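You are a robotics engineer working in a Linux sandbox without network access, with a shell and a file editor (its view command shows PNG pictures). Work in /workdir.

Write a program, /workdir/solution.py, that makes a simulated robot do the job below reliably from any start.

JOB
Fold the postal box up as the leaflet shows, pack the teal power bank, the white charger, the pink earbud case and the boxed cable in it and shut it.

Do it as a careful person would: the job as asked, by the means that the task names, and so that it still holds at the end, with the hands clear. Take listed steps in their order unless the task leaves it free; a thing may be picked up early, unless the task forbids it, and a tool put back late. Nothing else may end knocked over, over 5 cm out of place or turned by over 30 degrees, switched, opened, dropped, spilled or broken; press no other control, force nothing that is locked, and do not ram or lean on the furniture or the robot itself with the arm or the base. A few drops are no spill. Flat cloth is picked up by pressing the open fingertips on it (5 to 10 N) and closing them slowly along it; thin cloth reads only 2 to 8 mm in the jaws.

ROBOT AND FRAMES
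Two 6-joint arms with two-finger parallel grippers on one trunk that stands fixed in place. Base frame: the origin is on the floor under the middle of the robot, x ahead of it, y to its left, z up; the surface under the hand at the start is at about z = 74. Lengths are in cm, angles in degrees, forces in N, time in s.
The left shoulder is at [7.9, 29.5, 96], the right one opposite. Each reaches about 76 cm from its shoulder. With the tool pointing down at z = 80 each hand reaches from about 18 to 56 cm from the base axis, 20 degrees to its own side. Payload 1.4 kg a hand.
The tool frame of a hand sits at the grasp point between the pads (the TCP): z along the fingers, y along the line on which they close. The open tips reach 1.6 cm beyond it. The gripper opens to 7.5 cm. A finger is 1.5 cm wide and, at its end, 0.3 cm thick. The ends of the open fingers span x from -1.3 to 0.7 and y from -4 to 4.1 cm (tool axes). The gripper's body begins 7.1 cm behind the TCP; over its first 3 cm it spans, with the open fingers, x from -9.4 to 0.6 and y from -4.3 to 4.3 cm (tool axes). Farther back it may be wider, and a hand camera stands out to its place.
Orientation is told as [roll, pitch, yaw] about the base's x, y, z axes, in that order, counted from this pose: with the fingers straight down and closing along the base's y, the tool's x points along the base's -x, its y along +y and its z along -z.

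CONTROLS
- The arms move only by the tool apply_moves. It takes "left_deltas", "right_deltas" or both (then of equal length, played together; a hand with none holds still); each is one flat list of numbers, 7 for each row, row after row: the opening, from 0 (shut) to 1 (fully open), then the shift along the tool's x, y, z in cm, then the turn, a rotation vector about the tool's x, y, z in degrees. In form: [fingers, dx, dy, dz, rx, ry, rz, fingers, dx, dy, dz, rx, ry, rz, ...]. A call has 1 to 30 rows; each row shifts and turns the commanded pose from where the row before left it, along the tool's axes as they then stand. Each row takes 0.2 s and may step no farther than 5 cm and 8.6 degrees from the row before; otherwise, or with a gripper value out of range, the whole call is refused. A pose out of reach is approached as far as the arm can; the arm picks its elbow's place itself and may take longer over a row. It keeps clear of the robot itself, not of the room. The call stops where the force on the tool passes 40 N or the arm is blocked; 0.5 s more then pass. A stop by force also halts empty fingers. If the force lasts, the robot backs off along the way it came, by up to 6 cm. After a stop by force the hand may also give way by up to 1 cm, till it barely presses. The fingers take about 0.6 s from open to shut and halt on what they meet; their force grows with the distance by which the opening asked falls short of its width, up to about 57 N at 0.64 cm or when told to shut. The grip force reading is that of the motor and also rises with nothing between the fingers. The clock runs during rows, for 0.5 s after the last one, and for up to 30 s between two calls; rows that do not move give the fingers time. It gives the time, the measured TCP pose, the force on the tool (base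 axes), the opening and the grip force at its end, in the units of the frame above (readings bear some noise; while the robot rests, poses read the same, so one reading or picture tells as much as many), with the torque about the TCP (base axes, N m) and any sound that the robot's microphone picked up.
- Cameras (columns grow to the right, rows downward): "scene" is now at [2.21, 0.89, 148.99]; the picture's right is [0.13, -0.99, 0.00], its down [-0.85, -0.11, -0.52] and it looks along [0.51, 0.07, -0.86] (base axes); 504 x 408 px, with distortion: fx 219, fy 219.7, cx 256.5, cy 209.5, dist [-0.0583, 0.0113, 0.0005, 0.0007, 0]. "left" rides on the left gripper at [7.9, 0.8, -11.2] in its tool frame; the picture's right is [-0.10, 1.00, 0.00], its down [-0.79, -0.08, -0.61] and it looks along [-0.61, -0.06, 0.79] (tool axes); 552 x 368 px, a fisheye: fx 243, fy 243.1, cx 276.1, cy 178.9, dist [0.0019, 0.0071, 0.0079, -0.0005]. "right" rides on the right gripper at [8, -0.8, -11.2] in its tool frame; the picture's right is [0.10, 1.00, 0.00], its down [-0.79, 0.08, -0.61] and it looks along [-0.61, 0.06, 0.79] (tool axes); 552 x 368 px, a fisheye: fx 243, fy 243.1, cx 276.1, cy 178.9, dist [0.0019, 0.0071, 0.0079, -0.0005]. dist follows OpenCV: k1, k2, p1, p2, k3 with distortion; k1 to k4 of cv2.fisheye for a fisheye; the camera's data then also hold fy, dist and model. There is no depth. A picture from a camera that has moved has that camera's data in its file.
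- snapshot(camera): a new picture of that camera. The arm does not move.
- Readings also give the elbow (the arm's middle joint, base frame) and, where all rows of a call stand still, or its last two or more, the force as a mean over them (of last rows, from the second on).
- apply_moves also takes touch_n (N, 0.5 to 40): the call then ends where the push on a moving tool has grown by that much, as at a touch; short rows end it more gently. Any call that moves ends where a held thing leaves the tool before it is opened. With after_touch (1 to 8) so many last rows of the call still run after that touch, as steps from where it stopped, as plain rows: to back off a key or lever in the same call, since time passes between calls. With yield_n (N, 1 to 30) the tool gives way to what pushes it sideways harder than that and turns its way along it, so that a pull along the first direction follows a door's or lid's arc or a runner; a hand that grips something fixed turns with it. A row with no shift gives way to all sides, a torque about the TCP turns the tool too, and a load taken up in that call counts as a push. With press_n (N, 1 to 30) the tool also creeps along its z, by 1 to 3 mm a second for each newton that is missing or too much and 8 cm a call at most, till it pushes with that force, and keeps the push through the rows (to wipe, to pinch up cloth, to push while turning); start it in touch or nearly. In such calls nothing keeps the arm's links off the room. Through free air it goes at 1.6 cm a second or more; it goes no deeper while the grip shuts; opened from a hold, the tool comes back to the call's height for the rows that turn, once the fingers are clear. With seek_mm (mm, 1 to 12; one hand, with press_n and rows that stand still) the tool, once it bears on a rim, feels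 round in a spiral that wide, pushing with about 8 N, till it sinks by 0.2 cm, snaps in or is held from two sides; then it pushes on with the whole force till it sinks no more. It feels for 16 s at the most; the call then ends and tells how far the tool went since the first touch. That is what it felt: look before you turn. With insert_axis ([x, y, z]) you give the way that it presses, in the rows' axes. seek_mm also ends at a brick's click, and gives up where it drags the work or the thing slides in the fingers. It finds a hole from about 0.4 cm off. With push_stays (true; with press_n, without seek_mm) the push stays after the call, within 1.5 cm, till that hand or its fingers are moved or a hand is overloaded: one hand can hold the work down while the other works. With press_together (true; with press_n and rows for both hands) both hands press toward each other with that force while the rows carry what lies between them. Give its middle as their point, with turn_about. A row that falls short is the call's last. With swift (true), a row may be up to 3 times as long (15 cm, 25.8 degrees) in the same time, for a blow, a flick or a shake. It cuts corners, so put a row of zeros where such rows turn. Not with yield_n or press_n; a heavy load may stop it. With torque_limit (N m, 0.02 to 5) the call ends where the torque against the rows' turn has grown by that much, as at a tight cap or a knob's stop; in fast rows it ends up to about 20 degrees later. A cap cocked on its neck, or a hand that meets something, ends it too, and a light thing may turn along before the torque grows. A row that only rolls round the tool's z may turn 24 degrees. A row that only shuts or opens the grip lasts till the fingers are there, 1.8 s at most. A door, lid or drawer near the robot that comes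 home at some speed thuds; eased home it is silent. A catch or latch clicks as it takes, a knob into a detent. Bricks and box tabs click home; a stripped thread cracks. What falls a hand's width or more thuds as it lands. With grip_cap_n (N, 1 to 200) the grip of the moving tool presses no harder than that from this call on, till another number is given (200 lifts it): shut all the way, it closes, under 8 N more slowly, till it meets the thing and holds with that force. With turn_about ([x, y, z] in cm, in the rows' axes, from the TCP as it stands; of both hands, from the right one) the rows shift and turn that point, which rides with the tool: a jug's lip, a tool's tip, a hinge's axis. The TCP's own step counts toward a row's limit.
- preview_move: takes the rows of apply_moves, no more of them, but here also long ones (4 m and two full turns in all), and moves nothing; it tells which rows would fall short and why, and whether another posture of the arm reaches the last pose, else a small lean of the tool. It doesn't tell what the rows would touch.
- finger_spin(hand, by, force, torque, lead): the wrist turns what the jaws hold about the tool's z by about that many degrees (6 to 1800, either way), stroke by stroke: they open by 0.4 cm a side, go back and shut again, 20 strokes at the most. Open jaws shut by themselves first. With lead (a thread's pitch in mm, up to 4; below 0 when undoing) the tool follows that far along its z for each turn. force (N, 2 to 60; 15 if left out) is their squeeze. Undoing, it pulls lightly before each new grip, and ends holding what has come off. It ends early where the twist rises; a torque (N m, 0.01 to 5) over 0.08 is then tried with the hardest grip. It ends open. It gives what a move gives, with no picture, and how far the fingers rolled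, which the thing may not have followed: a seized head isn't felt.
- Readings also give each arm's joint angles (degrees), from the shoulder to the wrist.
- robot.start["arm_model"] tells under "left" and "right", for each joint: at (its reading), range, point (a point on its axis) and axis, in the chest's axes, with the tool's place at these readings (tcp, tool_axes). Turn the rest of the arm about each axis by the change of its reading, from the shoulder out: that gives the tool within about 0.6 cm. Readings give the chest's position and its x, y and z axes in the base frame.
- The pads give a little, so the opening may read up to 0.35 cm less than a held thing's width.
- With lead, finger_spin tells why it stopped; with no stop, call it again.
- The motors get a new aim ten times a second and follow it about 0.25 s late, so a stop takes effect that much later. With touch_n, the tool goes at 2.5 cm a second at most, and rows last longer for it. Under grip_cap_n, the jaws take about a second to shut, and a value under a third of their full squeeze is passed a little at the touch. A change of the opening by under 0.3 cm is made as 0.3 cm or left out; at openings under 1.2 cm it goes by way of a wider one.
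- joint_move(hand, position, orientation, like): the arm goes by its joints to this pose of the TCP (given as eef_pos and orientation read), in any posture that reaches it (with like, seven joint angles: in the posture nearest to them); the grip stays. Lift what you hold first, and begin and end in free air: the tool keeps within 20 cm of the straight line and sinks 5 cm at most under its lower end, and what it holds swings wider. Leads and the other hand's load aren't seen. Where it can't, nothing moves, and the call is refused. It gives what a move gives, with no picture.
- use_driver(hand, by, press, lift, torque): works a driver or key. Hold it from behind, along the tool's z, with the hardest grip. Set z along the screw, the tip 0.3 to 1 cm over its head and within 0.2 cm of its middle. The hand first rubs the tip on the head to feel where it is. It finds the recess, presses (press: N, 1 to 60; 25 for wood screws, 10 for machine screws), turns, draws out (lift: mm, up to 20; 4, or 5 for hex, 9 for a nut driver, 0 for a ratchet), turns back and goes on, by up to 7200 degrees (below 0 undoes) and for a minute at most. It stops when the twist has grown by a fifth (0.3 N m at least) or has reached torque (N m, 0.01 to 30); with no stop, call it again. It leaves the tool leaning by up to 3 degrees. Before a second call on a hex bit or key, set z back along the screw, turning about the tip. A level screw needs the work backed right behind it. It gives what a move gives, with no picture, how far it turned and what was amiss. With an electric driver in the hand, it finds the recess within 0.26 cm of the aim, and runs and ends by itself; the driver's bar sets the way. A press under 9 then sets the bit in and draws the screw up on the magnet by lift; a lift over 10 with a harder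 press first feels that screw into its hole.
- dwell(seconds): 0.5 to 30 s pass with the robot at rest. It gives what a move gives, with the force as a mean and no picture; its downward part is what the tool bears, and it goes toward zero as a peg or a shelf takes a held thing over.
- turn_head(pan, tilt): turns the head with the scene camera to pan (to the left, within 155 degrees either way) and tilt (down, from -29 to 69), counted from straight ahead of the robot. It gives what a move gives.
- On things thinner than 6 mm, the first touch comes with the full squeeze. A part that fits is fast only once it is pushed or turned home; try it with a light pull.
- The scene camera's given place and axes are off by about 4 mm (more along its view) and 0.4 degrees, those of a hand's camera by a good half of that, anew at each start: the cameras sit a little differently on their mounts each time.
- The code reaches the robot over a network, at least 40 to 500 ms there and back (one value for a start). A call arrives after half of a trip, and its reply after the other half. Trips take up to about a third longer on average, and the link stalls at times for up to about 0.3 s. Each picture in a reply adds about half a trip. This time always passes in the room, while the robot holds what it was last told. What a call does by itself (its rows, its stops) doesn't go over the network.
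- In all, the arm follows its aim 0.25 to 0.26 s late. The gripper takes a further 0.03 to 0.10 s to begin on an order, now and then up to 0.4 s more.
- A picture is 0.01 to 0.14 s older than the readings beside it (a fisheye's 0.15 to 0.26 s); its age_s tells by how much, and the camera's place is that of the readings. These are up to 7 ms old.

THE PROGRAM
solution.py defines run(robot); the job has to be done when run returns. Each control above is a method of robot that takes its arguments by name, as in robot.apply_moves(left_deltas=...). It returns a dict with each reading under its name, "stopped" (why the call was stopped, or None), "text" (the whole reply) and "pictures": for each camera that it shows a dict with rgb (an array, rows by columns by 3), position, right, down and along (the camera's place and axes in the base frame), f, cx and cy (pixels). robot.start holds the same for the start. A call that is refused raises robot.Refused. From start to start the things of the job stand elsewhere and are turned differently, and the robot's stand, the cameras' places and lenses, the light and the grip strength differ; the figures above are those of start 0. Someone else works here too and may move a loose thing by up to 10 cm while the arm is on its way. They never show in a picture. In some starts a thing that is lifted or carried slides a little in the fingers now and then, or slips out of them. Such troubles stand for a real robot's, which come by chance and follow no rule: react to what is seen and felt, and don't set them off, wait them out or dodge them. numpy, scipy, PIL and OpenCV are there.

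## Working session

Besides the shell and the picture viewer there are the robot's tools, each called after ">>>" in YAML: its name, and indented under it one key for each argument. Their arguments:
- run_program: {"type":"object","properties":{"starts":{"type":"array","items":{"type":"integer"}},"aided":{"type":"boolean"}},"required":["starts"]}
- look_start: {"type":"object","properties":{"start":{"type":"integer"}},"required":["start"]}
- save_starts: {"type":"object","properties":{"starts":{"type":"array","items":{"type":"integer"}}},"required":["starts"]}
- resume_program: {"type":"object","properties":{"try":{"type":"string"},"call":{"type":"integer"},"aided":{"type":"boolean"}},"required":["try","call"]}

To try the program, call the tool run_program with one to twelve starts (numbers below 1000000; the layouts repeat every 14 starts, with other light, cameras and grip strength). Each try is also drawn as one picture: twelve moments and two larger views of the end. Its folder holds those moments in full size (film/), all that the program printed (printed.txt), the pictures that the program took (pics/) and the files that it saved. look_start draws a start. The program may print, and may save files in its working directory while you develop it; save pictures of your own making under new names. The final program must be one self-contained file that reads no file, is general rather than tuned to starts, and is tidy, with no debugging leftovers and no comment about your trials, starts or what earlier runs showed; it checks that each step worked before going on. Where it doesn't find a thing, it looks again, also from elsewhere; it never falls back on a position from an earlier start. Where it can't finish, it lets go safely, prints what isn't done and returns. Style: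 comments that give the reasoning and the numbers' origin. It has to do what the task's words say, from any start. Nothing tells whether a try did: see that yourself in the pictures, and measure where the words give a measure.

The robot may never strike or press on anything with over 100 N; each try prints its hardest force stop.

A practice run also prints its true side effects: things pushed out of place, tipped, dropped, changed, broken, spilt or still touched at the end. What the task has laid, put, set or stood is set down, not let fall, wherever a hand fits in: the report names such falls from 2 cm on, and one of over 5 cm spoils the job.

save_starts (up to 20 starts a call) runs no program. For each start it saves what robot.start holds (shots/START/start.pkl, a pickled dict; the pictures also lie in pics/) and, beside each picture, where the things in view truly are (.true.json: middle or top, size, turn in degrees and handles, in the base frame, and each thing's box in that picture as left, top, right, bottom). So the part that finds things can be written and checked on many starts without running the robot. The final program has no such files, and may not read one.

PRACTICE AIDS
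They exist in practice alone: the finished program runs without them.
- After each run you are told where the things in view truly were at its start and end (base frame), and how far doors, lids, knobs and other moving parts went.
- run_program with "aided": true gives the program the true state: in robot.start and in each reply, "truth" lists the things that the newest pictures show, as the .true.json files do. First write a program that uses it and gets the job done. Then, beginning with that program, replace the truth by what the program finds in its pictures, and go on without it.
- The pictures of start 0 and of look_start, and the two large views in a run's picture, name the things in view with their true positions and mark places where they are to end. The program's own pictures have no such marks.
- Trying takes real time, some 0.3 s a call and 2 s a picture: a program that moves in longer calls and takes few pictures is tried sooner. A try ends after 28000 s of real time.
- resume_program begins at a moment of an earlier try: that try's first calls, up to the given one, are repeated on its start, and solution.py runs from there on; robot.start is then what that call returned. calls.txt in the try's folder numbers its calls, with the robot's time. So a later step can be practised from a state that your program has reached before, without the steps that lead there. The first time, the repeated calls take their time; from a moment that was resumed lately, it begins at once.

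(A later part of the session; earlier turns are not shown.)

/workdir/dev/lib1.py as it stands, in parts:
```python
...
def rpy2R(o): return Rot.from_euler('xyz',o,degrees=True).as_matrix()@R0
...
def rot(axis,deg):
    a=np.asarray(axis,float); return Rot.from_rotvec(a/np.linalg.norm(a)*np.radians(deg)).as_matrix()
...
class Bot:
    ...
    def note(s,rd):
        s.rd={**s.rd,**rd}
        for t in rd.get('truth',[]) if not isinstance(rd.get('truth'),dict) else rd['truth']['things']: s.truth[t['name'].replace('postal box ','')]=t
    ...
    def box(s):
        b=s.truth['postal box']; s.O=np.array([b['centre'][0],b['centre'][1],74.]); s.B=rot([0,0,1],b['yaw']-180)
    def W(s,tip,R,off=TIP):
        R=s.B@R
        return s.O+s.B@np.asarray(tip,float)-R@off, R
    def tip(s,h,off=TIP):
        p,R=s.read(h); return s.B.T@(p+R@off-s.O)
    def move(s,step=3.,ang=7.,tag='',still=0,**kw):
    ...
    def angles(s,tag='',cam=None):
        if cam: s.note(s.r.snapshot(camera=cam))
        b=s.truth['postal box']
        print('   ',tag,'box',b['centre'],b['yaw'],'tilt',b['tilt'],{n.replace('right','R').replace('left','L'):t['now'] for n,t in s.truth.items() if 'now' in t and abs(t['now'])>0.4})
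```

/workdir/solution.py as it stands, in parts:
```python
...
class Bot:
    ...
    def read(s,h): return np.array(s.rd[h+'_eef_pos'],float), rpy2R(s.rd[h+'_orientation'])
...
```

>>> run_program:
  starts: [0]
  aided: true

```text
start 0: the program ran to its end; ended at 35 s after 20 calls; force stops 0; side effects: none; picture: runs/015_start0/film.png
truly, at the start (base frame, cm): postal box middle [42.1, -12.9, 74.1], turned 176.0 degrees; teal power bank middle [62.7, 11.8, 75.7], turned 148.0 degrees; postal box inside top [42.0, -13.1, 74.3], turned 176.0 degrees; white charger middle [55.9, 16.0, 75.7], turned 148.0 degrees; pink earbud case middle [49.6, 20.0, 75.7], turned 148.0 degrees; boxed cable middle [42.8, 24.2, 75.6], turned 148.0 degrees; postal box right side middle [30.5, -12.1, 74.1], turned to 0.0 degrees (shut 90.0, open 0.0); postal box right front ear middle [31.3, -0.9, 74.1], turned to -0.0 degrees (shut 90.0, open 0.0); postal box front wall middle [42.8, -1.8, 74.1], turned to -0.0 degrees (shut 90.0, open 0.0); postal box wall top middle [43.0, 0.9, 74.1], turned to -0.0 degrees (shut 90.0, open 0.0); postal box inner wall middle [43.2, 3.6, 74.1], turned to 0.0 degrees (shut 90.0, open 0.0); postal box right back ear middle [29.8, -23.1, 74.1], turned to 0.0 degrees (shut 90.0, open 0.0); postal box back wall middle [41.3, -23.9, 74.1], turned to -0.0 degrees (shut 90.0, open 0.0); work tray middle [52.9, 18.4, 74.3], turned 148.0 degrees; postal box left side middle [53.6, -13.7, 74.1], turned to 0.0 degrees (shut 90.0, open 0.0); postal box left front ear middle [54.4, -2.5, 74.1], turned to -0.0 degrees (shut 90.0, open 0.0)
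truly, at the end (base frame, cm): postal box middle [41.4, -13.4, 74.1], turned 176.0 degrees; teal power bank middle [62.7, 11.8, 75.7], turned 148.0 degrees; postal box inside top [41.4, -13.5, 74.3], turned 176.0 degrees; white charger middle [55.9, 16.0, 75.7], turned 148.0 degrees; pink earbud case middle [49.6, 20.0, 75.7], turned 148.0 degrees; boxed cable middle [42.8, 24.2, 75.6], turned 148.0 degrees; postal box right side middle [29.9, -12.6, 74.4], turned to 5.8 degrees (shut 90.0, open 0.0); postal box right front ear middle [30.7, -1.4, 74.4], turned to 0.0 degrees (shut 90.0, open 0.0); postal box right back ear middle [29.2, -23.6, 74.4], turned to 0.0 degrees (shut 90.0, open 0.0); postal box front wall middle [42.2, -2.3, 74.2], turned to 0.0 degrees (shut 90.0, open 0.0); postal box back wall middle [40.7, -24.4, 74.2], turned to 0.0 degrees (shut 90.0, open 0.0); postal box wall top middle [42.4, 0.4, 74.2], turned to -0.0 degrees (shut 90.0, open 0.0); postal box inner wall middle [42.5, 3.1, 74.2], turned to -0.0 degrees (shut 90.0, open 0.0); postal box left side middle [53.0, -14.1, 74.1], turned to 0.0 degrees (shut 90.0, open 0.0); postal box right lid wing middle [29.4, -34.5, 74.2], turned to 0.1 degrees (shut 90.0, open 0.0); postal box left front ear middle [53.7, -2.9, 74.2], turned to 0.0 degrees (shut 90.0, open 0.0)
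truly, parts that move: postal box right side turns from 90 (shut) to 0 (open) degrees: 0 at the start, 0 to 19.5 on the way, 5.8 at the end; postal box right front ear turns from 90 (shut) to 0 (open) degrees: -0 at the start, -0 to -0 on the way, 0 at the end; postal box front wall turns from 90 (shut) to 0 (open) degrees: -0 at the start, -0 to -0 on the way, 0 at the end; postal box wall top turns from 90 (shut) to 0 (open) degrees: -0 at the start, -0 to -0 on the way, -0 at the end; postal box inner wall turns from 90 (shut) to 0 (open) degrees: 0 at the start, 0 to 0 on the way, -0 at the end; postal box right back ear turns from 90 (shut) to 0 (open) degrees: 0 at the start, 0 to 0 on the way, 0 at the end; postal box back wall turns from 90 (shut) to 0 (open) degrees: -0 at the start, -0 to 0.1 on the way, 0 at the end; postal box left side turns from 90 (shut) to 0 (open) degrees: 0 at the start, 0 to 0 on the way, 0 at the end
touch A [-6.88 -0.02  0.58] B [-14.38  -0.01   0.33] F [-0.5, 0.1, 2.0] Ty 0.07 w 7.51 0.0 a 0.0 [42.1, -12.9]
press A [-6.98 -0.08  0.42] B [-14.46  -0.09   0.18] F [2.1, 1.6, 23.8] Ty 0.92 w 7.48 0.0 a 0.0 [42.1, -12.9]
bal-0.5 A [-6.94 -0.08  0.33] B [-14.42  -0.06   0.25] F [-0.6, 1.8, 20.0] Ty 0.7 w 7.48 0.1 a 0.0 [42.1, -12.9]
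bal1.0 A [-6.9  -0.1   0.16] B [-14.38  -0.07   0.26] F [-0.2, 0.9, 16.0] Ty 0.58 w 7.48 0.0 a 0.0 [42.1, -12.9]
bal2.5 A [-6.91 -0.09  0.07] B [-14.39  -0.05   0.31] F [-4.2, 2.3, 17.4] Ty -0.61 w 7.48 0.1 a 0.0 [42.1, -12.9]
     box [42.1, -12.9, 74.1] 176.0 tilt 0 {}
squeeze A [-8.08 -0.09  0.16] B [-13.59  -0.08   0.41] F [-3.7, 3.0, 18.9] Ty -0.52 w 5.51 11.5 a 2.1 [42.0, -12.9]
     box [42.0, -12.9, 74.1] 176.0 tilt 0 {'R side': 2.1}
lean3 A [-8.11 -0.09  0.21] B [-13.56  -0.07   0.75] F [-4.8, 2.9, 18.3] Ty -0.57 w 5.48 10.9 a 5.6 [42.0, -12.9]
lean6 A [-8.14 -0.06  0.29] B [-13.56  -0.03   1.09] F [-3.9, 3.1, 17.9] Ty -0.61 w 5.48 9.7 a 8.9 [42.0, -12.9]
lean10 A [-8.18 -0.04  0.35] B [-13.49  -0.     1.54] F [-2.8, 3.3, 20.9] Ty -0.79 w 5.45 8.9 a 13.6 [42.0, -12.9]
lean15 A [-8.2  -0.04  0.49] B [-13.37   0.02   2.14] F [-1.7, 2.7, 20.8] Ty -0.77 w 5.43 7.1 a 19.5 [42.0, -12.9]
lean20 A [-8.32  0.01  0.67] B [-12.83   0.07   2.56] F [1.6, 3.8, 19.7] Ty -0.47 w 4.89 0.1 a 5.8 [41.9, -12.9]
lean30 A [-9.98  0.01  1.28] B [-10.46   0.01   1.58] F [3.2, 0.7, 9.4] Ty -0.04 w 0.57 0.0 a 5.8 [40.6, -12.9]
     box [40.6, -12.9, 74.1] 177.0 tilt 0 {'R side': 5.8}
open A [-7.37  0.1   1.96] B [-13.66   0.15   6.06] F [2.2, 0.2, -0.4] Ty 0.02 w 7.51 0.1 a 5.8 [41.4, -13.4]
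     box [41.4, -13.4, 74.1] 176.0 tilt 0 {'R side': 5.8}
wait A [-7.36  0.09  1.97] B [-13.65   0.14   6.07] F [0.9, 0.9, 0.8] Ty 0.0 w 7.51 0.0 a 5.8 [41.4, -13.4]
```

```bash
cd /workdir; cat dev/lib1.py > solution.py; cat >> solution.py <<'EOF'
def run(robot):
    b=Bot(robot); b.g['right']=1; b.note(robot.snapshot(camera='right')); b.box()
    def RR(lean): return rot([0,1,0],lean)@rpy2R([0,0,90])
    def st(tag):
        rd=b.rd; w=rd['right_gripper_width']
        print(tag,b.tip('right',Bo).round(1),'F',rd['right_ft_force'],'a',b.truth['right side']['now'],b.truth['postal box']['centre'][:2])
    Bo=np.array([0,0.0,1.6])
    RL=rot([1,0,0],-35)@rpy2R([0,0,-90])
    b.move(right=(*b.W([-15,-3,6],RR(-20)),0),grip_cap_n=200)
    b.move(left=(*b.W([5,5,8],RL),0))
    b.move(left=b.W([5,5,1.5],RL))
    b.move(left=b.W([5,5,0.2],RL),step=0.3)
    b.move(left=b.cmd['left'],still=6,press_n=15,push_stays=True,insert_axis=[float(v) for v in b.cmd['left'][1].T@[0,0,-1]],tag='press')
    b.move(right=b.W([-15,-5,0.25],RR(-25)))
    def arc(a,r): return [-9.15-r*np.cos(np.radians(a)),-5,0.15+r*np.sin(np.radians(a))]
    a0=0
    for top in [45,70,95,120,150,175]:
        a0=max(0,b.truth['right side']['now']-15)
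        b.move(right=[b.W(arc(a0,6.5),RR(-25)),b.W(arc(a0,3.6),RR(-25))],step=0.7); st('in')
        b.move(right=[b.W(arc(a,3.6),RR(-25)) for a in np.arange(a0,top+1,5)],step=0.5); st(f'top{top}')
        if top in (45,120,175): b.angles('','right')
        b.move(right=[b.W(arc(a,3.6),RR(-25)) for a in np.arange(top,max(top*0.3-10,0)-1,-5)],step=0.5); st('  back')
        b.note(robot.dwell(seconds=4)); st('  wait')
        p=b.tip('right'); b.move(right=b.W([-16,-5,p[2]],RR(-25)))
EOF
```

```text
(no output)
```

>>> resume_program:
  try: "runs/015_start0"
  call: 20
  aided: true

```text
start 0: the program ran to its end; ended at 151 s after 42 calls; force stops 0; side effects: return box is still touched; picture: runs/016_start0/film.png
truly, at the start (base frame, cm): postal box middle [42.1, -12.9, 74.1], turned 176.0 degrees; teal power bank middle [62.7, 11.8, 75.7], turned 148.0 degrees; postal box inside top [42.0, -13.1, 74.3], turned 176.0 degrees; white charger middle [55.9, 16.0, 75.7], turned 148.0 degrees; pink earbud case middle [49.6, 20.0, 75.7], turned 148.0 degrees; boxed cable middle [42.8, 24.2, 75.6], turned 148.0 degrees; postal box right side middle [30.5, -12.1, 74.1], turned to 0.0 degrees (shut 90.0, open 0.0); postal box right front ear middle [31.3, -0.9, 74.1], turned to -0.0 degrees (shut 90.0, open 0.0); postal box front wall middle [42.8, -1.8, 74.1], turned to -0.0 degrees (shut 90.0, open 0.0); postal box wall top middle [43.0, 0.9, 74.1], turned to -0.0 degrees (shut 90.0, open 0.0); postal box inner wall middle [43.2, 3.6, 74.1], turned to 0.0 degrees (shut 90.0, open 0.0); postal box right back ear middle [29.8, -23.1, 74.1], turned to 0.0 degrees (shut 90.0, open 0.0); postal box back wall middle [41.3, -23.9, 74.1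], turned to -0.0 degrees (shut 90.0, open 0.0); work tray middle [52.9, 18.4, 74.3], turned 148.0 degrees; postal box left side middle [53.6, -13.7, 74.1], turned to 0.0 degrees (shut 90.0, open 0.0); postal box left front ear middle [54.4, -2.5, 74.1], turned to -0.0 degrees (shut 90.0, open 0.0)
truly, at the end (base frame, cm): postal box middle [42.1, -14.2, 74.1], turned 178.0 degrees; teal power bank middle [62.7, 11.8, 75.7], turned 148.0 degrees; postal box inside top [42.1, -14.4, 74.3], turned 178.0 degrees; white charger middle [55.9, 16.0, 75.7], turned 148.0 degrees; pink earbud case middle [49.6, 20.0, 75.7], turned 148.0 degrees; boxed cable middle [42.8, 24.2, 75.6], turned 148.0 degrees; postal box front wall middle [42.5, -3.2, 74.2], turned to 0.0 degrees (shut 90.0, open 0.0); postal box right side middle [30.6, -13.8, 74.5], turned to 8.1 degrees (shut 90.0, open 0.0); postal box left front ear middle [54.1, -3.4, 74.2], turned to 0.0 degrees (shut 90.0, open 0.0); postal box left side middle [53.7, -14.7, 74.1], turned to 0.0 degrees (shut 90.0, open 0.0); postal box wall top middle [42.6, -0.4, 74.2], turned to -0.0 degrees (shut 90.0, open 0.0); postal box right back ear middle [30.2, -24.8, 74.5], turned to 0.0 degrees (shut 90.0, open 0.0); postal box inner wall middle [42.7, 2.2, 74.2], turned to -0.0 degrees (shut 90.0, open 0.0); postal box right front ear middle [31.0, -2.6, 74.5], turned to -0.0 degrees (shut 90.0, open 0.0); postal box back wall middle [41.7, -25.3, 74.1], turned to 0.0 degrees (shut 90.0, open 0.0); postal box left back ear middle [53.2, -25.7, 74.2], turned to 0.0 degrees (shut 90.0, open 0.0)
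truly, parts that move: postal box right side turns from 90 (shut) to 0 (open) degrees: 0 at the start, 0 to 19.5 on the way, 8.1 at the end; postal box right front ear turns from 90 (shut) to 0 (open) degrees: -0 at the start, -0 to -0 on the way, -0 at the end; postal box front wall turns from 90 (shut) to 0 (open) degrees: -0 at the start, -0 to -0 on the way, 0 at the end; postal box wall top turns from 90 (shut) to 0 (open) degrees: -0 at the start, -0 to -0 on the way, -0 at the end; postal box inner wall turns from 90 (shut) to 0 (open) degrees: 0 at the start, 0 to 0 on the way, -0 at the end; postal box right back ear turns from 90 (shut) to 0 (open) degrees: 0 at the start, 0 to 0 on the way, 0 at the end; postal box back wall turns from 90 (shut) to 0 (open) degrees: -0 at the start, -0 to 0.1 on the way, 0 at the end; postal box left side turns from 90 (shut) to 0 (open) degrees: 0 at the start, 0 to 0 on the way, 0 at the end
press t=46.1 | l cmd [5.  5.  0.2] tip [4.89 4.91 0.74] F [-3.2, 6.0, 13.3] w 0.0 
in [-13.   -5.5  -0.2] F [-2.8, -0.3, 1.1] a 3.0 [41.7, -13.6]
top45 [-11.4  -5.1   2.5] F [0.8, 0.1, -0.8] a 7.2 [41.8, -13.7]
     box [41.8, -13.7, 74.1] 177.0 tilt 0 {'R side': 7.2}
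  back [-12.4  -5.1   0.4] F [-0.7, -1.0, 1.8] a 4.3 [41.8, -13.7]
  wait [-12.4  -5.1   0.4] F [-1.4, -0.4, 0.6] a 4.3 [41.8, -13.7]
in [-12.8  -5.3  -0.1] F [-3.4, -0.8, 1.2] a 3.2 [41.9, -13.8]
top70 [-9.9 -5.2  3.4] F [-0.6, 0.2, -1.4] a 7.4 [41.9, -13.8]
  back [-12.2  -5.1   1. ] F [-0.2, -0.1, 0.5] a 7.4 [41.9, -13.8]
  wait [-12.2  -5.1   1. ] F [0.4, 0.2, 0.2] a 7.4 [41.9, -13.9]
in [-12.6  -5.4  -0.1] F [-3.0, -1.1, 0.4] a 5.6 [41.9, -13.9]
top95 [-8.3 -5.1  3.7] F [-0.8, 0.5, 1.2] a 8.0 [42.0, -14.0]
  back [-12.2  -5.1   1.2] F [-0.2, 0.0, 0.2] a 8.0 [42.0, -14.0]
  wait [-12.2  -5.1   1.1] F [0.4, 0.1, 0.7] a 8.0 [42.0, -14.0]
in [-12.5  -5.3  -0.1] F [-2.2, 0.5, 2.4] a 5.8 [42.0, -14.0]
top120 [-6.9 -5.2  3.2] F [-0.4, -0.1, 0.7] a 8.1 [42.0, -14.1]
     box [42.0, -14.1, 74.1] 178.0 tilt 0 {'R side': 8.1}
  back [-11.8  -5.1   1.7] F [0.5, -0.2, 0.4] a 8.1 [42.0, -14.1]
  wait [-11.8  -5.1   1.7] F [0.2, 0.0, 0.5] a 8.1 [42.1, -14.1]
in [-12.4  -5.3  -0. ] F [-2.5, -0.4, 0.5] a 7.2 [42.1, -14.1]
top150 [-5.6 -5.2  1.9] F [-1.1, -1.1, 1.1] a 8.1 [42.1, -14.1]
  back [-11.6  -5.1   2. ] F [1.0, -0.1, 1.6] a 8.1 [42.1, -14.2]
  wait [-11.6  -5.1   2. ] F [0.6, -0.6, 0.7] a 8.1 [42.1, -14.2]
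in [-12.4  -5.3  -0.1] F [-2.1, -0.5, 1.2] a 7.0 [42.1, -14.2]
top175 [-5.  -5.1  0.4] F [0.2, 0.7, 0.4] a 8.1 [42.1, -14.2]
     box [42.1, -14.2, 74.1] 178.0 tilt 0 {'R side': 8.1}
  back [-11.2  -5.1   2.5] F [-0.9, -0.4, 1.2] a 8.1 [42.1, -14.2]
  wait [-11.2  -5.1   2.5] F [-0.6, 0.6, 0.0] a 8.1 [42.1, -14.2]
```

```bash
cd /workdir; cat dev/lib1.py > solution.py; cat >> solution.py <<'EOF'
def run(robot):
    b=Bot(robot); b.g['right']=1; b.note(robot.snapshot(camera='right')); b.box()
    def RR(lean): return rot([0,1,0],lean)@rpy2R([0,0,90])
    def st(tag):
        rd=b.rd; w=rd['right_gripper_width']
        print(tag,b.tip('right',np.array([0,w/2,1.6])).round(1),'F',rd['right_ft_force'],'w',w,rd['right_grip_force'],'a',b.truth['right side']['now'],b.truth['postal box']['centre'][:2])
    b.move(right=b.W([-10.3,0,5],RR(3)))
    b.move(right=b.W([-10.3,0,1.2],RR(3)))
    b.move(right=b.W([-10.3,0,-0.6],RR(3)),step=0.2); st('press')
    b.move(right=(*b.cmd['right'],0.0),grip_cap_n=9,still=8); st('squeeze')
    w=b.rd['right_gripper_width']; A=np.array([0,-w/2,1.6])
    p,R=b.cmd['right']; a=b.B.T@(p+R@A-b.O)
    for d in [10,20,30,40]:
        b.move(right=b.W(a-[0,0,d*0.015],RR(3+d),A),ang=1.5); st(f'lean{d}')
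    b.move(right=[(b.cmd['right'][0]+[0,0,1],b.cmd['right'][1],1),(b.cmd['right'][0]+[0,0,6],b.cmd['right'][1],1)],still=4); st('open')
    b.box()
    RL=rot([1,0,0],-35)@rpy2R([0,0,-90])
    b.move(right=(*b.W([-17,-3,7],RR(-20)),0),grip_cap_n=200)
    b.move(left=(*b.W([5,5,8],RL),0))
    b.move(left=b.W([5,5,1.5],RL))
    b.move(left=b.W([5,5,0.2],RL),step=0.3)
    b.move(left=b.cmd['left'],still=6,press_n=15,push_stays=True,insert_axis=[float(v) for v in b.cmd['left'][1].T@[0,0,-1]],tag='press')
    b.move(right=b.W([-16,-5,0.25],RR(-25)))
    def arc(a,r): return [-8.7-r*np.cos(np.radians(a)),-5,0.25+r*np.sin(np.radians(a))]
    for top in [70,95,120,150,175]:
        a0=max(0,b.truth['right side']['now']-50)
        b.move(right=[b.W(arc(a0,6.5),RR(-25)),b.W(arc(a0,3.3),RR(-25))],step=0.7)
        b.move(right=[b.W(arc(a,3.3),RR(-25)) for a in np.arange(a0,top+1,5)],step=0.5); st(f'top{top}')
        if top in (120,175): b.angles('','right')
        b.move(right=[b.W(arc(a,3.3+(top-a)*0.03),RR(-25)) for a in np.arange(top,max(top*0.3-10,0)-1,-5)],step=0.5); st('  back')
        b.note(robot.dwell(seconds=4)); print('  wait',b.truth['right side']['now'])
        p=b.tip('right'); b.move(right=b.W([-16,-5,p[2]],RR(-25)))
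EOF
```

```text
(no output)
```

>>> resume_program:
  try: "runs/015_start0"
  call: 20
  aided: true

```text
start 0: the program ran to its end; ended at 169 s after 47 calls; force stops 1, the hardest at 40 N; side effects: return box is still touched; picture: runs/017_start0/film.png
truly, at the start (base frame, cm): postal box middle [42.1, -12.9, 74.1], turned 176.0 degrees; teal power bank middle [62.7, 11.8, 75.7], turned 148.0 degrees; postal box inside top [42.0, -13.1, 74.3], turned 176.0 degrees; white charger middle [55.9, 16.0, 75.7], turned 148.0 degrees; pink earbud case middle [49.6, 20.0, 75.7], turned 148.0 degrees; boxed cable middle [42.8, 24.2, 75.6], turned 148.0 degrees; postal box right side middle [30.5, -12.1, 74.1], turned to 0.0 degrees (shut 90.0, open 0.0); postal box right front ear middle [31.3, -0.9, 74.1], turned to -0.0 degrees (shut 90.0, open 0.0); postal box front wall middle [42.8, -1.8, 74.1], turned to -0.0 degrees (shut 90.0, open 0.0); postal box wall top middle [43.0, 0.9, 74.1], turned to -0.0 degrees (shut 90.0, open 0.0); postal box inner wall middle [43.2, 3.6, 74.1], turned to 0.0 degrees (shut 90.0, open 0.0); postal box right back ear middle [29.8, -23.1, 74.1], turned to 0.0 degrees (shut 90.0, open 0.0); postal box back wall middle [41.3, -23.9, 74.1], turned to -0.0 degrees (shut 90.0, open 0.0); work tray middle [52.9, 18.4, 74.3], turned 148.0 degrees; postal box left side middle [53.6, -13.7, 74.1], turned to 0.0 degrees (shut 90.0, open 0.0); postal box left front ear middle [54.4, -2.5, 74.1], turned to -0.0 degrees (shut 90.0, open 0.0)
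truly, at the end (base frame, cm): postal box middle [41.5, -14.9, 74.1], turned 179.0 degrees; teal power bank middle [62.7, 11.8, 75.7], turned 148.0 degrees; postal box inside top [41.5, -15.0, 74.3], turned 179.0 degrees; white charger middle [55.9, 16.0, 75.7], turned 148.0 degrees; pink earbud case middle [49.6, 20.0, 75.7], turned 148.0 degrees; boxed cable middle [42.8, 24.2, 75.6], turned 148.0 degrees; postal box front wall middle [41.7, -3.8, 74.2], turned to 0.3 degrees (shut 90.0, open 0.0); postal box left front ear middle [53.2, -3.8, 74.2], turned to 0.3 degrees (shut 90.0, open 0.0); postal box wall top middle [41.7, -1.1, 74.2], turned to -0.0 degrees (shut 90.0, open 0.0); postal box right side middle [30.2, -14.7, 75.2], turned to 25.4 degrees (shut 90.0, open 0.0); postal box left side middle [53.1, -15.1, 74.2], turned to 1.2 degrees (shut 90.0, open 0.0); postal box inner wall middle [41.8, 1.6, 74.2], turned to -0.0 degrees (shut 90.0, open 0.0); postal box right back ear middle [30.0, -25.7, 75.2], turned to -0.0 degrees (shut 90.0, open 0.0); postal box right front ear middle [30.4, -3.4, 75.2], turned to -0.0 degrees (shut 90.0, open 0.0); postal box back wall middle [41.3, -25.9, 74.1], turned to 0.0 degrees (shut 90.0, open 0.0); postal box left back ear middle [52.8, -26.1, 74.2], turned to 0.8 degrees (shut 90.0, open 0.0)
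truly, parts that move: postal box right side turns from 90 (shut) to 0 (open) degrees: 0 at the start, 0 to 46.4 on the way, 25.4 at the end; postal box right front ear turns from 90 (shut) to 0 (open) degrees: -0 at the start, -0 to -0 on the way, -0 at the end; postal box front wall turns from 90 (shut) to 0 (open) degrees: -0 at the start, -0 to 0.3 on the way, 0.3 at the end; postal box wall top turns from 90 (shut) to 0 (open) degrees: -0 at the start, -0 to -0 on the way, -0 at the end; postal box inner wall turns from 90 (shut) to 0 (open) degrees: 0 at the start, 0 to 0 on the way, -0 at the end; postal box right back ear turns from 90 (shut) to 0 (open) degrees: 0 at the start, 0 to 0 on the way, -0 at the end; postal box back wall turns from 90 (shut) to 0 (open) degrees: -0 at the start, -0.1 to 0.1 on the way, 0 at the end; postal box left side turns from 90 (shut) to 0 (open) degrees: 0 at the start, 0 to 1.6 on the way, 1.2 at the end
press [-13.7  -0.1   0.3] F [-6.2, 5.3, 26.5] w 7.45 0.0 a 5.8 [41.4, -13.4]
squeeze [-13.5  -0.2   0.2] F [-5.7, 4.4, 26.6] w 7.16 11.1 a 5.4 [41.5, -13.4]
lean10 [-13.5  -0.2   1.7] F [-3.9, 5.0, 26.5] w 7.07 7.8 a 16.6 [41.5, -13.4]
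lean20 [-13.1  -0.1   2.9] F [0.3, 5.3, 28.4] w 6.91 4.6 a 31.1 [41.5, -13.4]
lean30 [-12.3   0.    4.1] F [5.4, 5.1, 27.4] w 6.53 7.7 a 46.4 [41.5, -13.4]
lean40 [-11.7  -0.1   5. ] F [14.1, 5.2, 26.1] w 5.16 0.1 a 24.5 [40.4, -13.9]
!! reach  right -6.0
open [-13.   -0.2   6.8] F [0.0, 1.6, 2.3] w 7.45 0.0 a 24.5 [40.4, -14.1]
press t=68.6 | l cmd [5.  5.  0.2] tip [4.83 4.91 0.74] F [-0.6, 4.5, 15.3] w 0.0 
 t=69.7 | r cmd [-15.67  -3.57   0.01] tip [-15.67  -3.57   0.01] F [-0.8, -0.3, -0.1] w 0.0 stopped in row 3 (right hand): the force on the tool passed its limit at 40 N (the readings are from after the stop); the commanded pose is now the measured one
top70 [-11.   -5.8   2.8] F [-3.7, -1.8, -2.1] w 0.0 0.0 a 42.7 [41.3, -14.7]
  back [-13.7  -5.    1.4] F [0.9, 0.2, 0.9] w 0.0 0.1 a 25.1 [41.4, -14.7]
  wait 25.1
top95 [-8.5 -5.1  3.5] F [-0.4, 0.1, 0.9] w 0.0 0.1 a 25.5 [41.4, -14.7]
  back [-14.2  -4.9   2.1] F [0.3, 0.3, 0.2] w 0.0 0.1 a 25.5 [41.4, -14.7]
  wait 25.5
top120 [-7.3 -5.1  3. ] F [-0.6, -0.2, 0.7] w 0.0 0.2 a 25.4 [41.4, -14.8]
     box [41.4, -14.8, 74.1] 178.0 tilt 0 {'R side': 25.4, 'L side': 1.3, 'L back ear': 0.8}
  back [-14.1  -4.9   3.2] F [0.9, 0.5, 0.0] w 0.0 0.1 a 25.4 [41.4, -14.8]
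  wait 25.4
top150 [-5.9 -5.1  1.8] F [-1.0, 0.1, 0.7] w 0.0 0.0 a 25.4 [41.5, -14.9]
  back [-14.3  -4.9   4.1] F [0.2, 0.4, 0.9] w 0.0 0.1 a 25.4 [41.5, -14.9]
  wait 25.4
top175 [-5.5 -5.1  0.4] F [-0.6, 0.4, 1.3] w 0.0 0.1 a 25.5 [41.5, -14.9]
     box [41.5, -14.9, 74.1] 179.0 tilt 0 {'R side': 25.5, 'L side': 1.3, 'L back ear': 0.8}
  back [-13.8  -4.9   5.2] F [0.5, 0.7, 0.5] w 0.0 0.0 a 25.4 [41.5, -14.9]
  wait 25.4
```

```bash
cd /workdir; grep -n "" runs/017_start0/calls.txt | sed -n '30,40p'; cat dev/lib1.py > solution.py; cat >> solution.py <<'EOF'
def run(robot):
    b=Bot(robot); b.g['right']=0; b.note(robot.snapshot(camera='right')); b.box()
    def RR(lean): return rot([0,1,0],lean)@rpy2R([0,0,90])
    def st(tag):
        rd=b.rd; w=rd['right_gripper_width']
        print(tag,b.tip('right',np.array([0,w/2,1.6])).round(1),'F',rd['right_ft_force'],'a',b.truth['right side']['now'],b.truth['postal box']['centre'][:2])
    b.move(right=[b.W([-16,-5,5],RR(-25)),b.W([-16,-5,0.8],RR(-25))],step=1)
    def arc(a,r): return [-8.6-r*np.cos(np.radians(a)),-5,0.3+r*np.sin(np.radians(a))]
    for u in [-12.5,-11.5,-10.5]:
        b.move(right=b.W([u,-5,1.0],RR(-25)),step=0.4); st('lvl')
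    for top in [60,90,115,140,165,185]:
        b.move(right=[b.W([-10.5,-5,1.0],RR(-25))]+[b.W(arc(a,min(3.3,1.6+a/60)),RR(-25)) for a in np.arange(30,top+1,5)],step=0.5); st(f'top{top}')
        if top in (115,185): b.angles('','right')
        b.move(right=[b.W(arc(a,min(3.3,1.6+a/60)),RR(-25)) for a in np.arange(top,29,-10)]+[b.W([-15,-5,1.0],RR(-25))],step=0.7); a1=b.truth['right side']['now']
        b.note(robot.dwell(seconds=4)); print('  rest',a1,b.truth['right side']['now'])
    b.note(robot.dwell(seconds=30)); print('  rest',b.truth['right side']['now'])
    b.note(robot.dwell(seconds=30)); print('  rest',b.truth['right side']['now'])
EOF
```

```text
30:30 57.2 s apply_moves
31:31 59.7 s apply_moves
32:32 63.7 s apply_moves
33:33 64.9 s apply_moves
34:34 66.5 s apply_moves
35:35 68.6 s apply_moves
36:36 69.7 s apply_moves
37:37 72.0 s apply_moves
38:38 75.6 s apply_moves
39:39 78.8 s apply_moves
40:40 83.4 s dwell
```

>>> resume_program:
  try: "runs/017_start0"
  call: 47
  aided: true

```text
start 0: the program ran to its end; ended at 264 s after 30 calls; force stops 1, the hardest at 40 N; side effects: return box is still touched; picture: runs/018_start0/film.png
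truly, at the start (base frame, cm): postal box middle [42.1, -12.9, 74.1], turned 176.0 degrees; teal power bank middle [62.7, 11.8, 75.7], turned 148.0 degrees; postal box inside top [42.0, -13.1, 74.3], turned 176.0 degrees; white charger middle [55.9, 16.0, 75.7], turned 148.0 degrees; pink earbud case middle [49.6, 20.0, 75.7], turned 148.0 degrees; boxed cable middle [42.8, 24.2, 75.6], turned 148.0 degrees; postal box right side middle [30.5, -12.1, 74.1], turned to 0.0 degrees (shut 90.0, open 0.0); postal box right front ear middle [31.3, -0.9, 74.1], turned to -0.0 degrees (shut 90.0, open 0.0); postal box front wall middle [42.8, -1.8, 74.1], turned to -0.0 degrees (shut 90.0, open 0.0); postal box wall top middle [43.0, 0.9, 74.1], turned to -0.0 degrees (shut 90.0, open 0.0); postal box inner wall middle [43.2, 3.6, 74.1], turned to 0.0 degrees (shut 90.0, open 0.0); postal box right back ear middle [29.8, -23.1, 74.1], turned to 0.0 degrees (shut 90.0, open 0.0); postal box back wall middle [41.3, -23.9, 74.1], turned to -0.0 degrees (shut 90.0, open 0.0); work tray middle [52.9, 18.4, 74.3], turned 148.0 degrees; postal box left side middle [53.6, -13.7, 74.1], turned to 0.0 degrees (shut 90.0, open 0.0); postal box left front ear middle [54.4, -2.5, 74.1], turned to -0.0 degrees (shut 90.0, open 0.0)
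truly, at the end (base frame, cm): postal box middle [43.8, -15.2, 74.1], turned -176.0 degrees; teal power bank middle [62.7, 11.8, 75.7], turned 148.0 degrees; postal box inside top [43.8, -15.3, 74.3], turned -176.0 degrees; white charger middle [55.9, 16.0, 75.7], turned 148.0 degrees; pink earbud case middle [49.6, 20.0, 75.7], turned 148.0 degrees; boxed cable middle [42.8, 24.2, 75.6], turned 148.0 degrees; postal box front wall middle [43.0, -4.1, 74.2], turned to 0.2 degrees (shut 90.0, open 0.0); postal box wall top middle [42.8, -1.4, 74.2], turned to -0.0 degrees (shut 90.0, open 0.0); postal box right side middle [32.5, -16.0, 75.1], turned to 22.1 degrees (shut 90.0, open 0.0); postal box left front ear middle [54.5, -3.1, 74.2], turned to 0.2 degrees (shut 90.0, open 0.0); postal box inner wall middle [42.6, 1.3, 74.2], turned to -0.0 degrees (shut 90.0, open 0.0); postal box left side middle [55.4, -14.3, 74.2], turned to 1.1 degrees (shut 90.0, open 0.0); postal box right back ear middle [33.3, -27.0, 75.1], turned to -0.0 degrees (shut 90.0, open 0.0); postal box right front ear middle [31.7, -4.8, 75.1], turned to -0.1 degrees (shut 90.0, open 0.0); postal box back wall middle [44.6, -26.2, 74.1], turned to 0.0 degrees (shut 90.0, open 0.0); postal box left back ear middle [56.2, -25.3, 74.2], turned to 0.7 degrees (shut 90.0, open 0.0)
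truly, parts that move: postal box right side turns from 90 (shut) to 0 (open) degrees: 0 at the start, 0 to 46.4 on the way, 22.1 at the end; postal box right front ear turns from 90 (shut) to 0 (open) degrees: -0 at the start, -0.1 to -0 on the way, -0.1 at the end; postal box front wall turns from 90 (shut) to 0 (open) degrees: -0 at the start, -0 to 0.3 on the way, 0.2 at the end; postal box wall top turns from 90 (shut) to 0 (open) degrees: -0 at the start, -0 to -0 on the way, -0 at the end; postal box inner wall turns from 90 (shut) to 0 (open) degrees: 0 at the start, 0 to 0 on the way, -0 at the end; postal box right back ear turns from 90 (shut) to 0 (open) degrees: 0 at the start, 0 to 0 on the way, -0 at the end; postal box back wall turns from 90 (shut) to 0 (open) degrees: -0 at the start, -0.1 to 0.1 on the way, 0 at the end; postal box left side turns from 90 (shut) to 0 (open) degrees: 0 at the start, 0 to 1.6 on the way, 1.1 at the end
lvl [-12.8  -5.1   0.9] F [-1.7, -0.1, 1.1] a 23.8 [41.6, -14.8]
lvl [-12.2  -5.4   0.8] F [-3.0, -0.6, 0.3] a 23.6 [42.2, -14.9]
lvl [-11.4  -5.6   0.7] F [-1.9, 0.2, 0.3] a 23.5 [42.9, -14.9]
top60 [-10.7  -5.5   2.1] F [-1.3, -0.6, -3.2] a 39.2 [42.9, -14.9]
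  rest 25.4 25.4
top90 [-9.7 -5.7  2.9] F [-3.5, -2.2, -0.2] a 40.6 [43.8, -15.1]
  rest 20.6 20.6
top115 [-7.3 -4.9  3.2] F [-1.2, 0.0, 0.5] a 24.5 [43.9, -15.1]
     box [43.9, -15.1, 74.1] -176.0 tilt 0 {'R side': 24.5, 'L side': 1.2, 'L back ear': 0.8}
  rest 22.6 22.6
top140 [-6.3 -5.   2.3] F [-1.0, -0.1, 0.0] a 23.8 [43.9, -15.1]
  rest 19.2 19.2
top165 [-5.7 -4.9  0.9] F [-0.5, -0.7, 1.8] a 19.5 [43.9, -15.1]
  rest 19.5 19.5
top185 [-5.5 -4.9 -0.1] F [-0.2, -0.3, 0.4] a 22.1 [43.9, -15.1]
     box [43.9, -15.1, 74.1] -176.0 tilt 0 {'R side': 22.1, 'L side': 1.1, 'L back ear': 0.8}
  rest 22.1 22.1
  rest 22.1
  rest 22.1
```

```bash
cd /workdir; python3 - <<'EOF'
s=open('solution.py').read()
s=s.replace("b.move(right=[b.W([-16,-5,5],RR(-25)),b.W([-16,-5,0.8],RR(-25))],step=1)","b.move(right=[b.W([-16,-5,5],RR(-25)),b.W([-16,-5,1.2],RR(-25))],step=1)")
s=s.replace("b.truth['postal box']['centre'][:2])","b.truth['postal box']['centre'][:2],rd['left_ft_force'][2])")
s=s.replace("for u in [-12.5,-11.5,-10.5]:\n        b.move(right=b.W([u,-5,1.0],RR(-25)),step=0.4); st('lvl')","for u,z in [(-12.5,1),(-11.5,1.5),(-10.5,2.2),(-9.5,2.5),(-9,2.2)]:\n        b.move(right=b.W([u,-5,z],RR(-25)),step=0.4); st('lvl')")
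s=s.replace("for top in [60,90,115,140,165,185]:","for top in [95,115,140,165,185]:")
s=s.replace("[b.W([-10.5,-5,1.0],RR(-25))]+[b.W(arc(a,min(3.3,1.6+a/60)),RR(-25)) for a in np.arange(30,top+1,5)]","[b.W(arc(a,min(3.3,1.0+a/60)),RR(-25)) for a in np.arange(70,top+1,5)]").replace("min(3.3,1.6+a/60)","min(3.3,1.0+a/60)").replace("+[b.W([-15,-5,1.0],RR(-25))]","+[b.W([-14,-5,1.0],RR(-25))]")
open('solution.py','w').write(s)
EOF
```

```text
(no output)
```

>>> resume_program:
  try: "runs/017_start0"
  call: 35
  aided: true

```text
start 0: the program ran to its end; ended at 210 s after 27 calls; force stops 0; side effects: return box is still touched; picture: runs/019_start0/film.png
truly, at the start (base frame, cm): postal box middle [42.1, -12.9, 74.1], turned 176.0 degrees; teal power bank middle [62.7, 11.8, 75.7], turned 148.0 degrees; postal box inside top [42.0, -13.1, 74.3], turned 176.0 degrees; white charger middle [55.9, 16.0, 75.7], turned 148.0 degrees; pink earbud case middle [49.6, 20.0, 75.7], turned 148.0 degrees; boxed cable middle [42.8, 24.2, 75.6], turned 148.0 degrees; postal box right side middle [30.5, -12.1, 74.1], turned to 0.0 degrees (shut 90.0, open 0.0); postal box right front ear middle [31.3, -0.9, 74.1], turned to -0.0 degrees (shut 90.0, open 0.0); postal box front wall middle [42.8, -1.8, 74.1], turned to -0.0 degrees (shut 90.0, open 0.0); postal box wall top middle [43.0, 0.9, 74.1], turned to -0.0 degrees (shut 90.0, open 0.0); postal box inner wall middle [43.2, 3.6, 74.1], turned to 0.0 degrees (shut 90.0, open 0.0); postal box right back ear middle [29.8, -23.1, 74.1], turned to 0.0 degrees (shut 90.0, open 0.0); postal box back wall middle [41.3, -23.9, 74.1], turned to -0.0 degrees (shut 90.0, open 0.0); work tray middle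 [52.9, 18.4, 74.3], turned 148.0 degrees; postal box left side middle [53.6, -13.7, 74.1], turned to 0.0 degrees (shut 90.0, open 0.0); postal box left front ear middle [54.4, -2.5, 74.1], turned to -0.0 degrees (shut 90.0, open 0.0)
truly, at the end (base frame, cm): postal box middle [42.0, -15.6, 74.1], turned 179.0 degrees; teal power bank middle [62.7, 11.8, 75.7], turned 148.0 degrees; postal box inside top [42.0, -15.7, 74.3], turned 179.0 degrees; white charger middle [55.9, 16.0, 75.7], turned 148.0 degrees; pink earbud case middle [49.6, 20.0, 75.7], turned 148.0 degrees; boxed cable middle [42.8, 24.2, 75.6], turned 148.0 degrees; postal box right side middle [30.6, -15.3, 74.9], turned to 18.3 degrees (shut 90.0, open 0.0); postal box front wall middle [42.3, -4.5, 74.2], turned to 0.1 degrees (shut 90.0, open 0.0); postal box left front ear middle [53.8, -4.6, 74.2], turned to 0.1 degrees (shut 90.0, open 0.0); postal box wall top middle [42.3, -1.7, 74.2], turned to -0.0 degrees (shut 90.0, open 0.0); postal box left side middle [53.6, -15.8, 74.2], turned to 0.3 degrees (shut 90.0, open 0.0); postal box right back ear middle [30.4, -26.3, 74.9], turned to 0.0 degrees (shut 90.0, open 0.0); postal box inner wall middle [42.4, 1.0, 74.2], turned to -0.0 degrees (shut 90.0, open 0.0); postal box right front ear middle [30.8, -4.1, 74.9], turned to -0.0 degrees (shut 90.0, open 0.0); postal box back wall middle [41.8, -26.6, 74.1], turned to 0.0 degrees (shut 90.0, open 0.0); postal box left back ear middle [53.3, -26.8, 74.2], turned to 0.7 degrees (shut 90.0, open 0.0)
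truly, parts that move: postal box right side turns from 90 (shut) to 0 (open) degrees: 0 at the start, 0 to 46.4 on the way, 18.3 at the end; postal box right front ear turns from 90 (shut) to 0 (open) degrees: -0 at the start, -0 to -0 on the way, -0 at the end; postal box front wall turns from 90 (shut) to 0 (open) degrees: -0 at the start, -0 to 0.1 on the way, 0.1 at the end; postal box wall top turns from 90 (shut) to 0 (open) degrees: -0 at the start, -0 to -0 on the way, -0 at the end; postal box inner wall turns from 90 (shut) to 0 (open) degrees: 0 at the start, 0 to 0 on the way, -0 at the end; postal box right back ear turns from 90 (shut) to 0 (open) degrees: 0 at the start, 0 to 0 on the way, 0 at the end; postal box back wall turns from 90 (shut) to 0 (open) degrees: -0 at the start, -0 to 0.1 on the way, 0 at the end; postal box left side turns from 90 (shut) to 0 (open) degrees: 0 at the start, 0 to 0.3 on the way, 0.3 at the end
lvl [-12.8  -5.5   0.9] F [-3.3, -1.5, -0.3] a 22.3 [40.5, -14.3] 15.8
lvl [-12.3  -6.    1.2] F [-4.1, -0.7, 0.3] a 25.8 [40.9, -14.6] 14.7
lvl [-11.7  -6.3   1.9] F [-4.3, -1.0, -1.0] a 34.1 [41.1, -14.8] 15.3
lvl [-11.   -6.6   2.2] F [-5.5, -2.2, 0.6] a 38.5 [41.5, -15.0] 13.2
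lvl [-10.9  -6.9   1.8] F [-5.7, -1.4, 1.6] a 33.8 [41.9, -15.2] 16.5
top95 [-10.2  -6.9   2.5] F [-5.3, -1.7, 0.5] a 43.6 [42.0, -15.3] 17.1
  rest 25.5 25.5
top115 [-7.2 -5.3  3.2] F [-1.9, 0.6, 0.2] a 25.5 [42.0, -15.3] 15.0
     box [42.0, -15.3, 74.1] 179.0 tilt 0 {'R side': 25.5, 'L back ear': 0.8}
  rest 18.2 18.2
top140 [-6.  -5.4  2.6] F [0.5, -0.6, 0.5] a 18.2 [42.0, -15.3] 15.2
  rest 18.2 18.2
top165 [-5.2 -5.5  1.3] F [-0.5, 0.4, -0.1] a 18.2 [42.0, -15.4] 14.8
  rest 18.2 18.2
top185 [-5.  -5.4  0.1] F [-0.3, -0.1, 0.3] a 18.2 [42.0, -15.4] 14.4
     box [42.0, -15.4, 74.1] 179.0 tilt 0 {'R side': 18.2, 'L back ear': 0.8}
  rest 18.2 18.2
  rest 18.3
  rest 18.3
```

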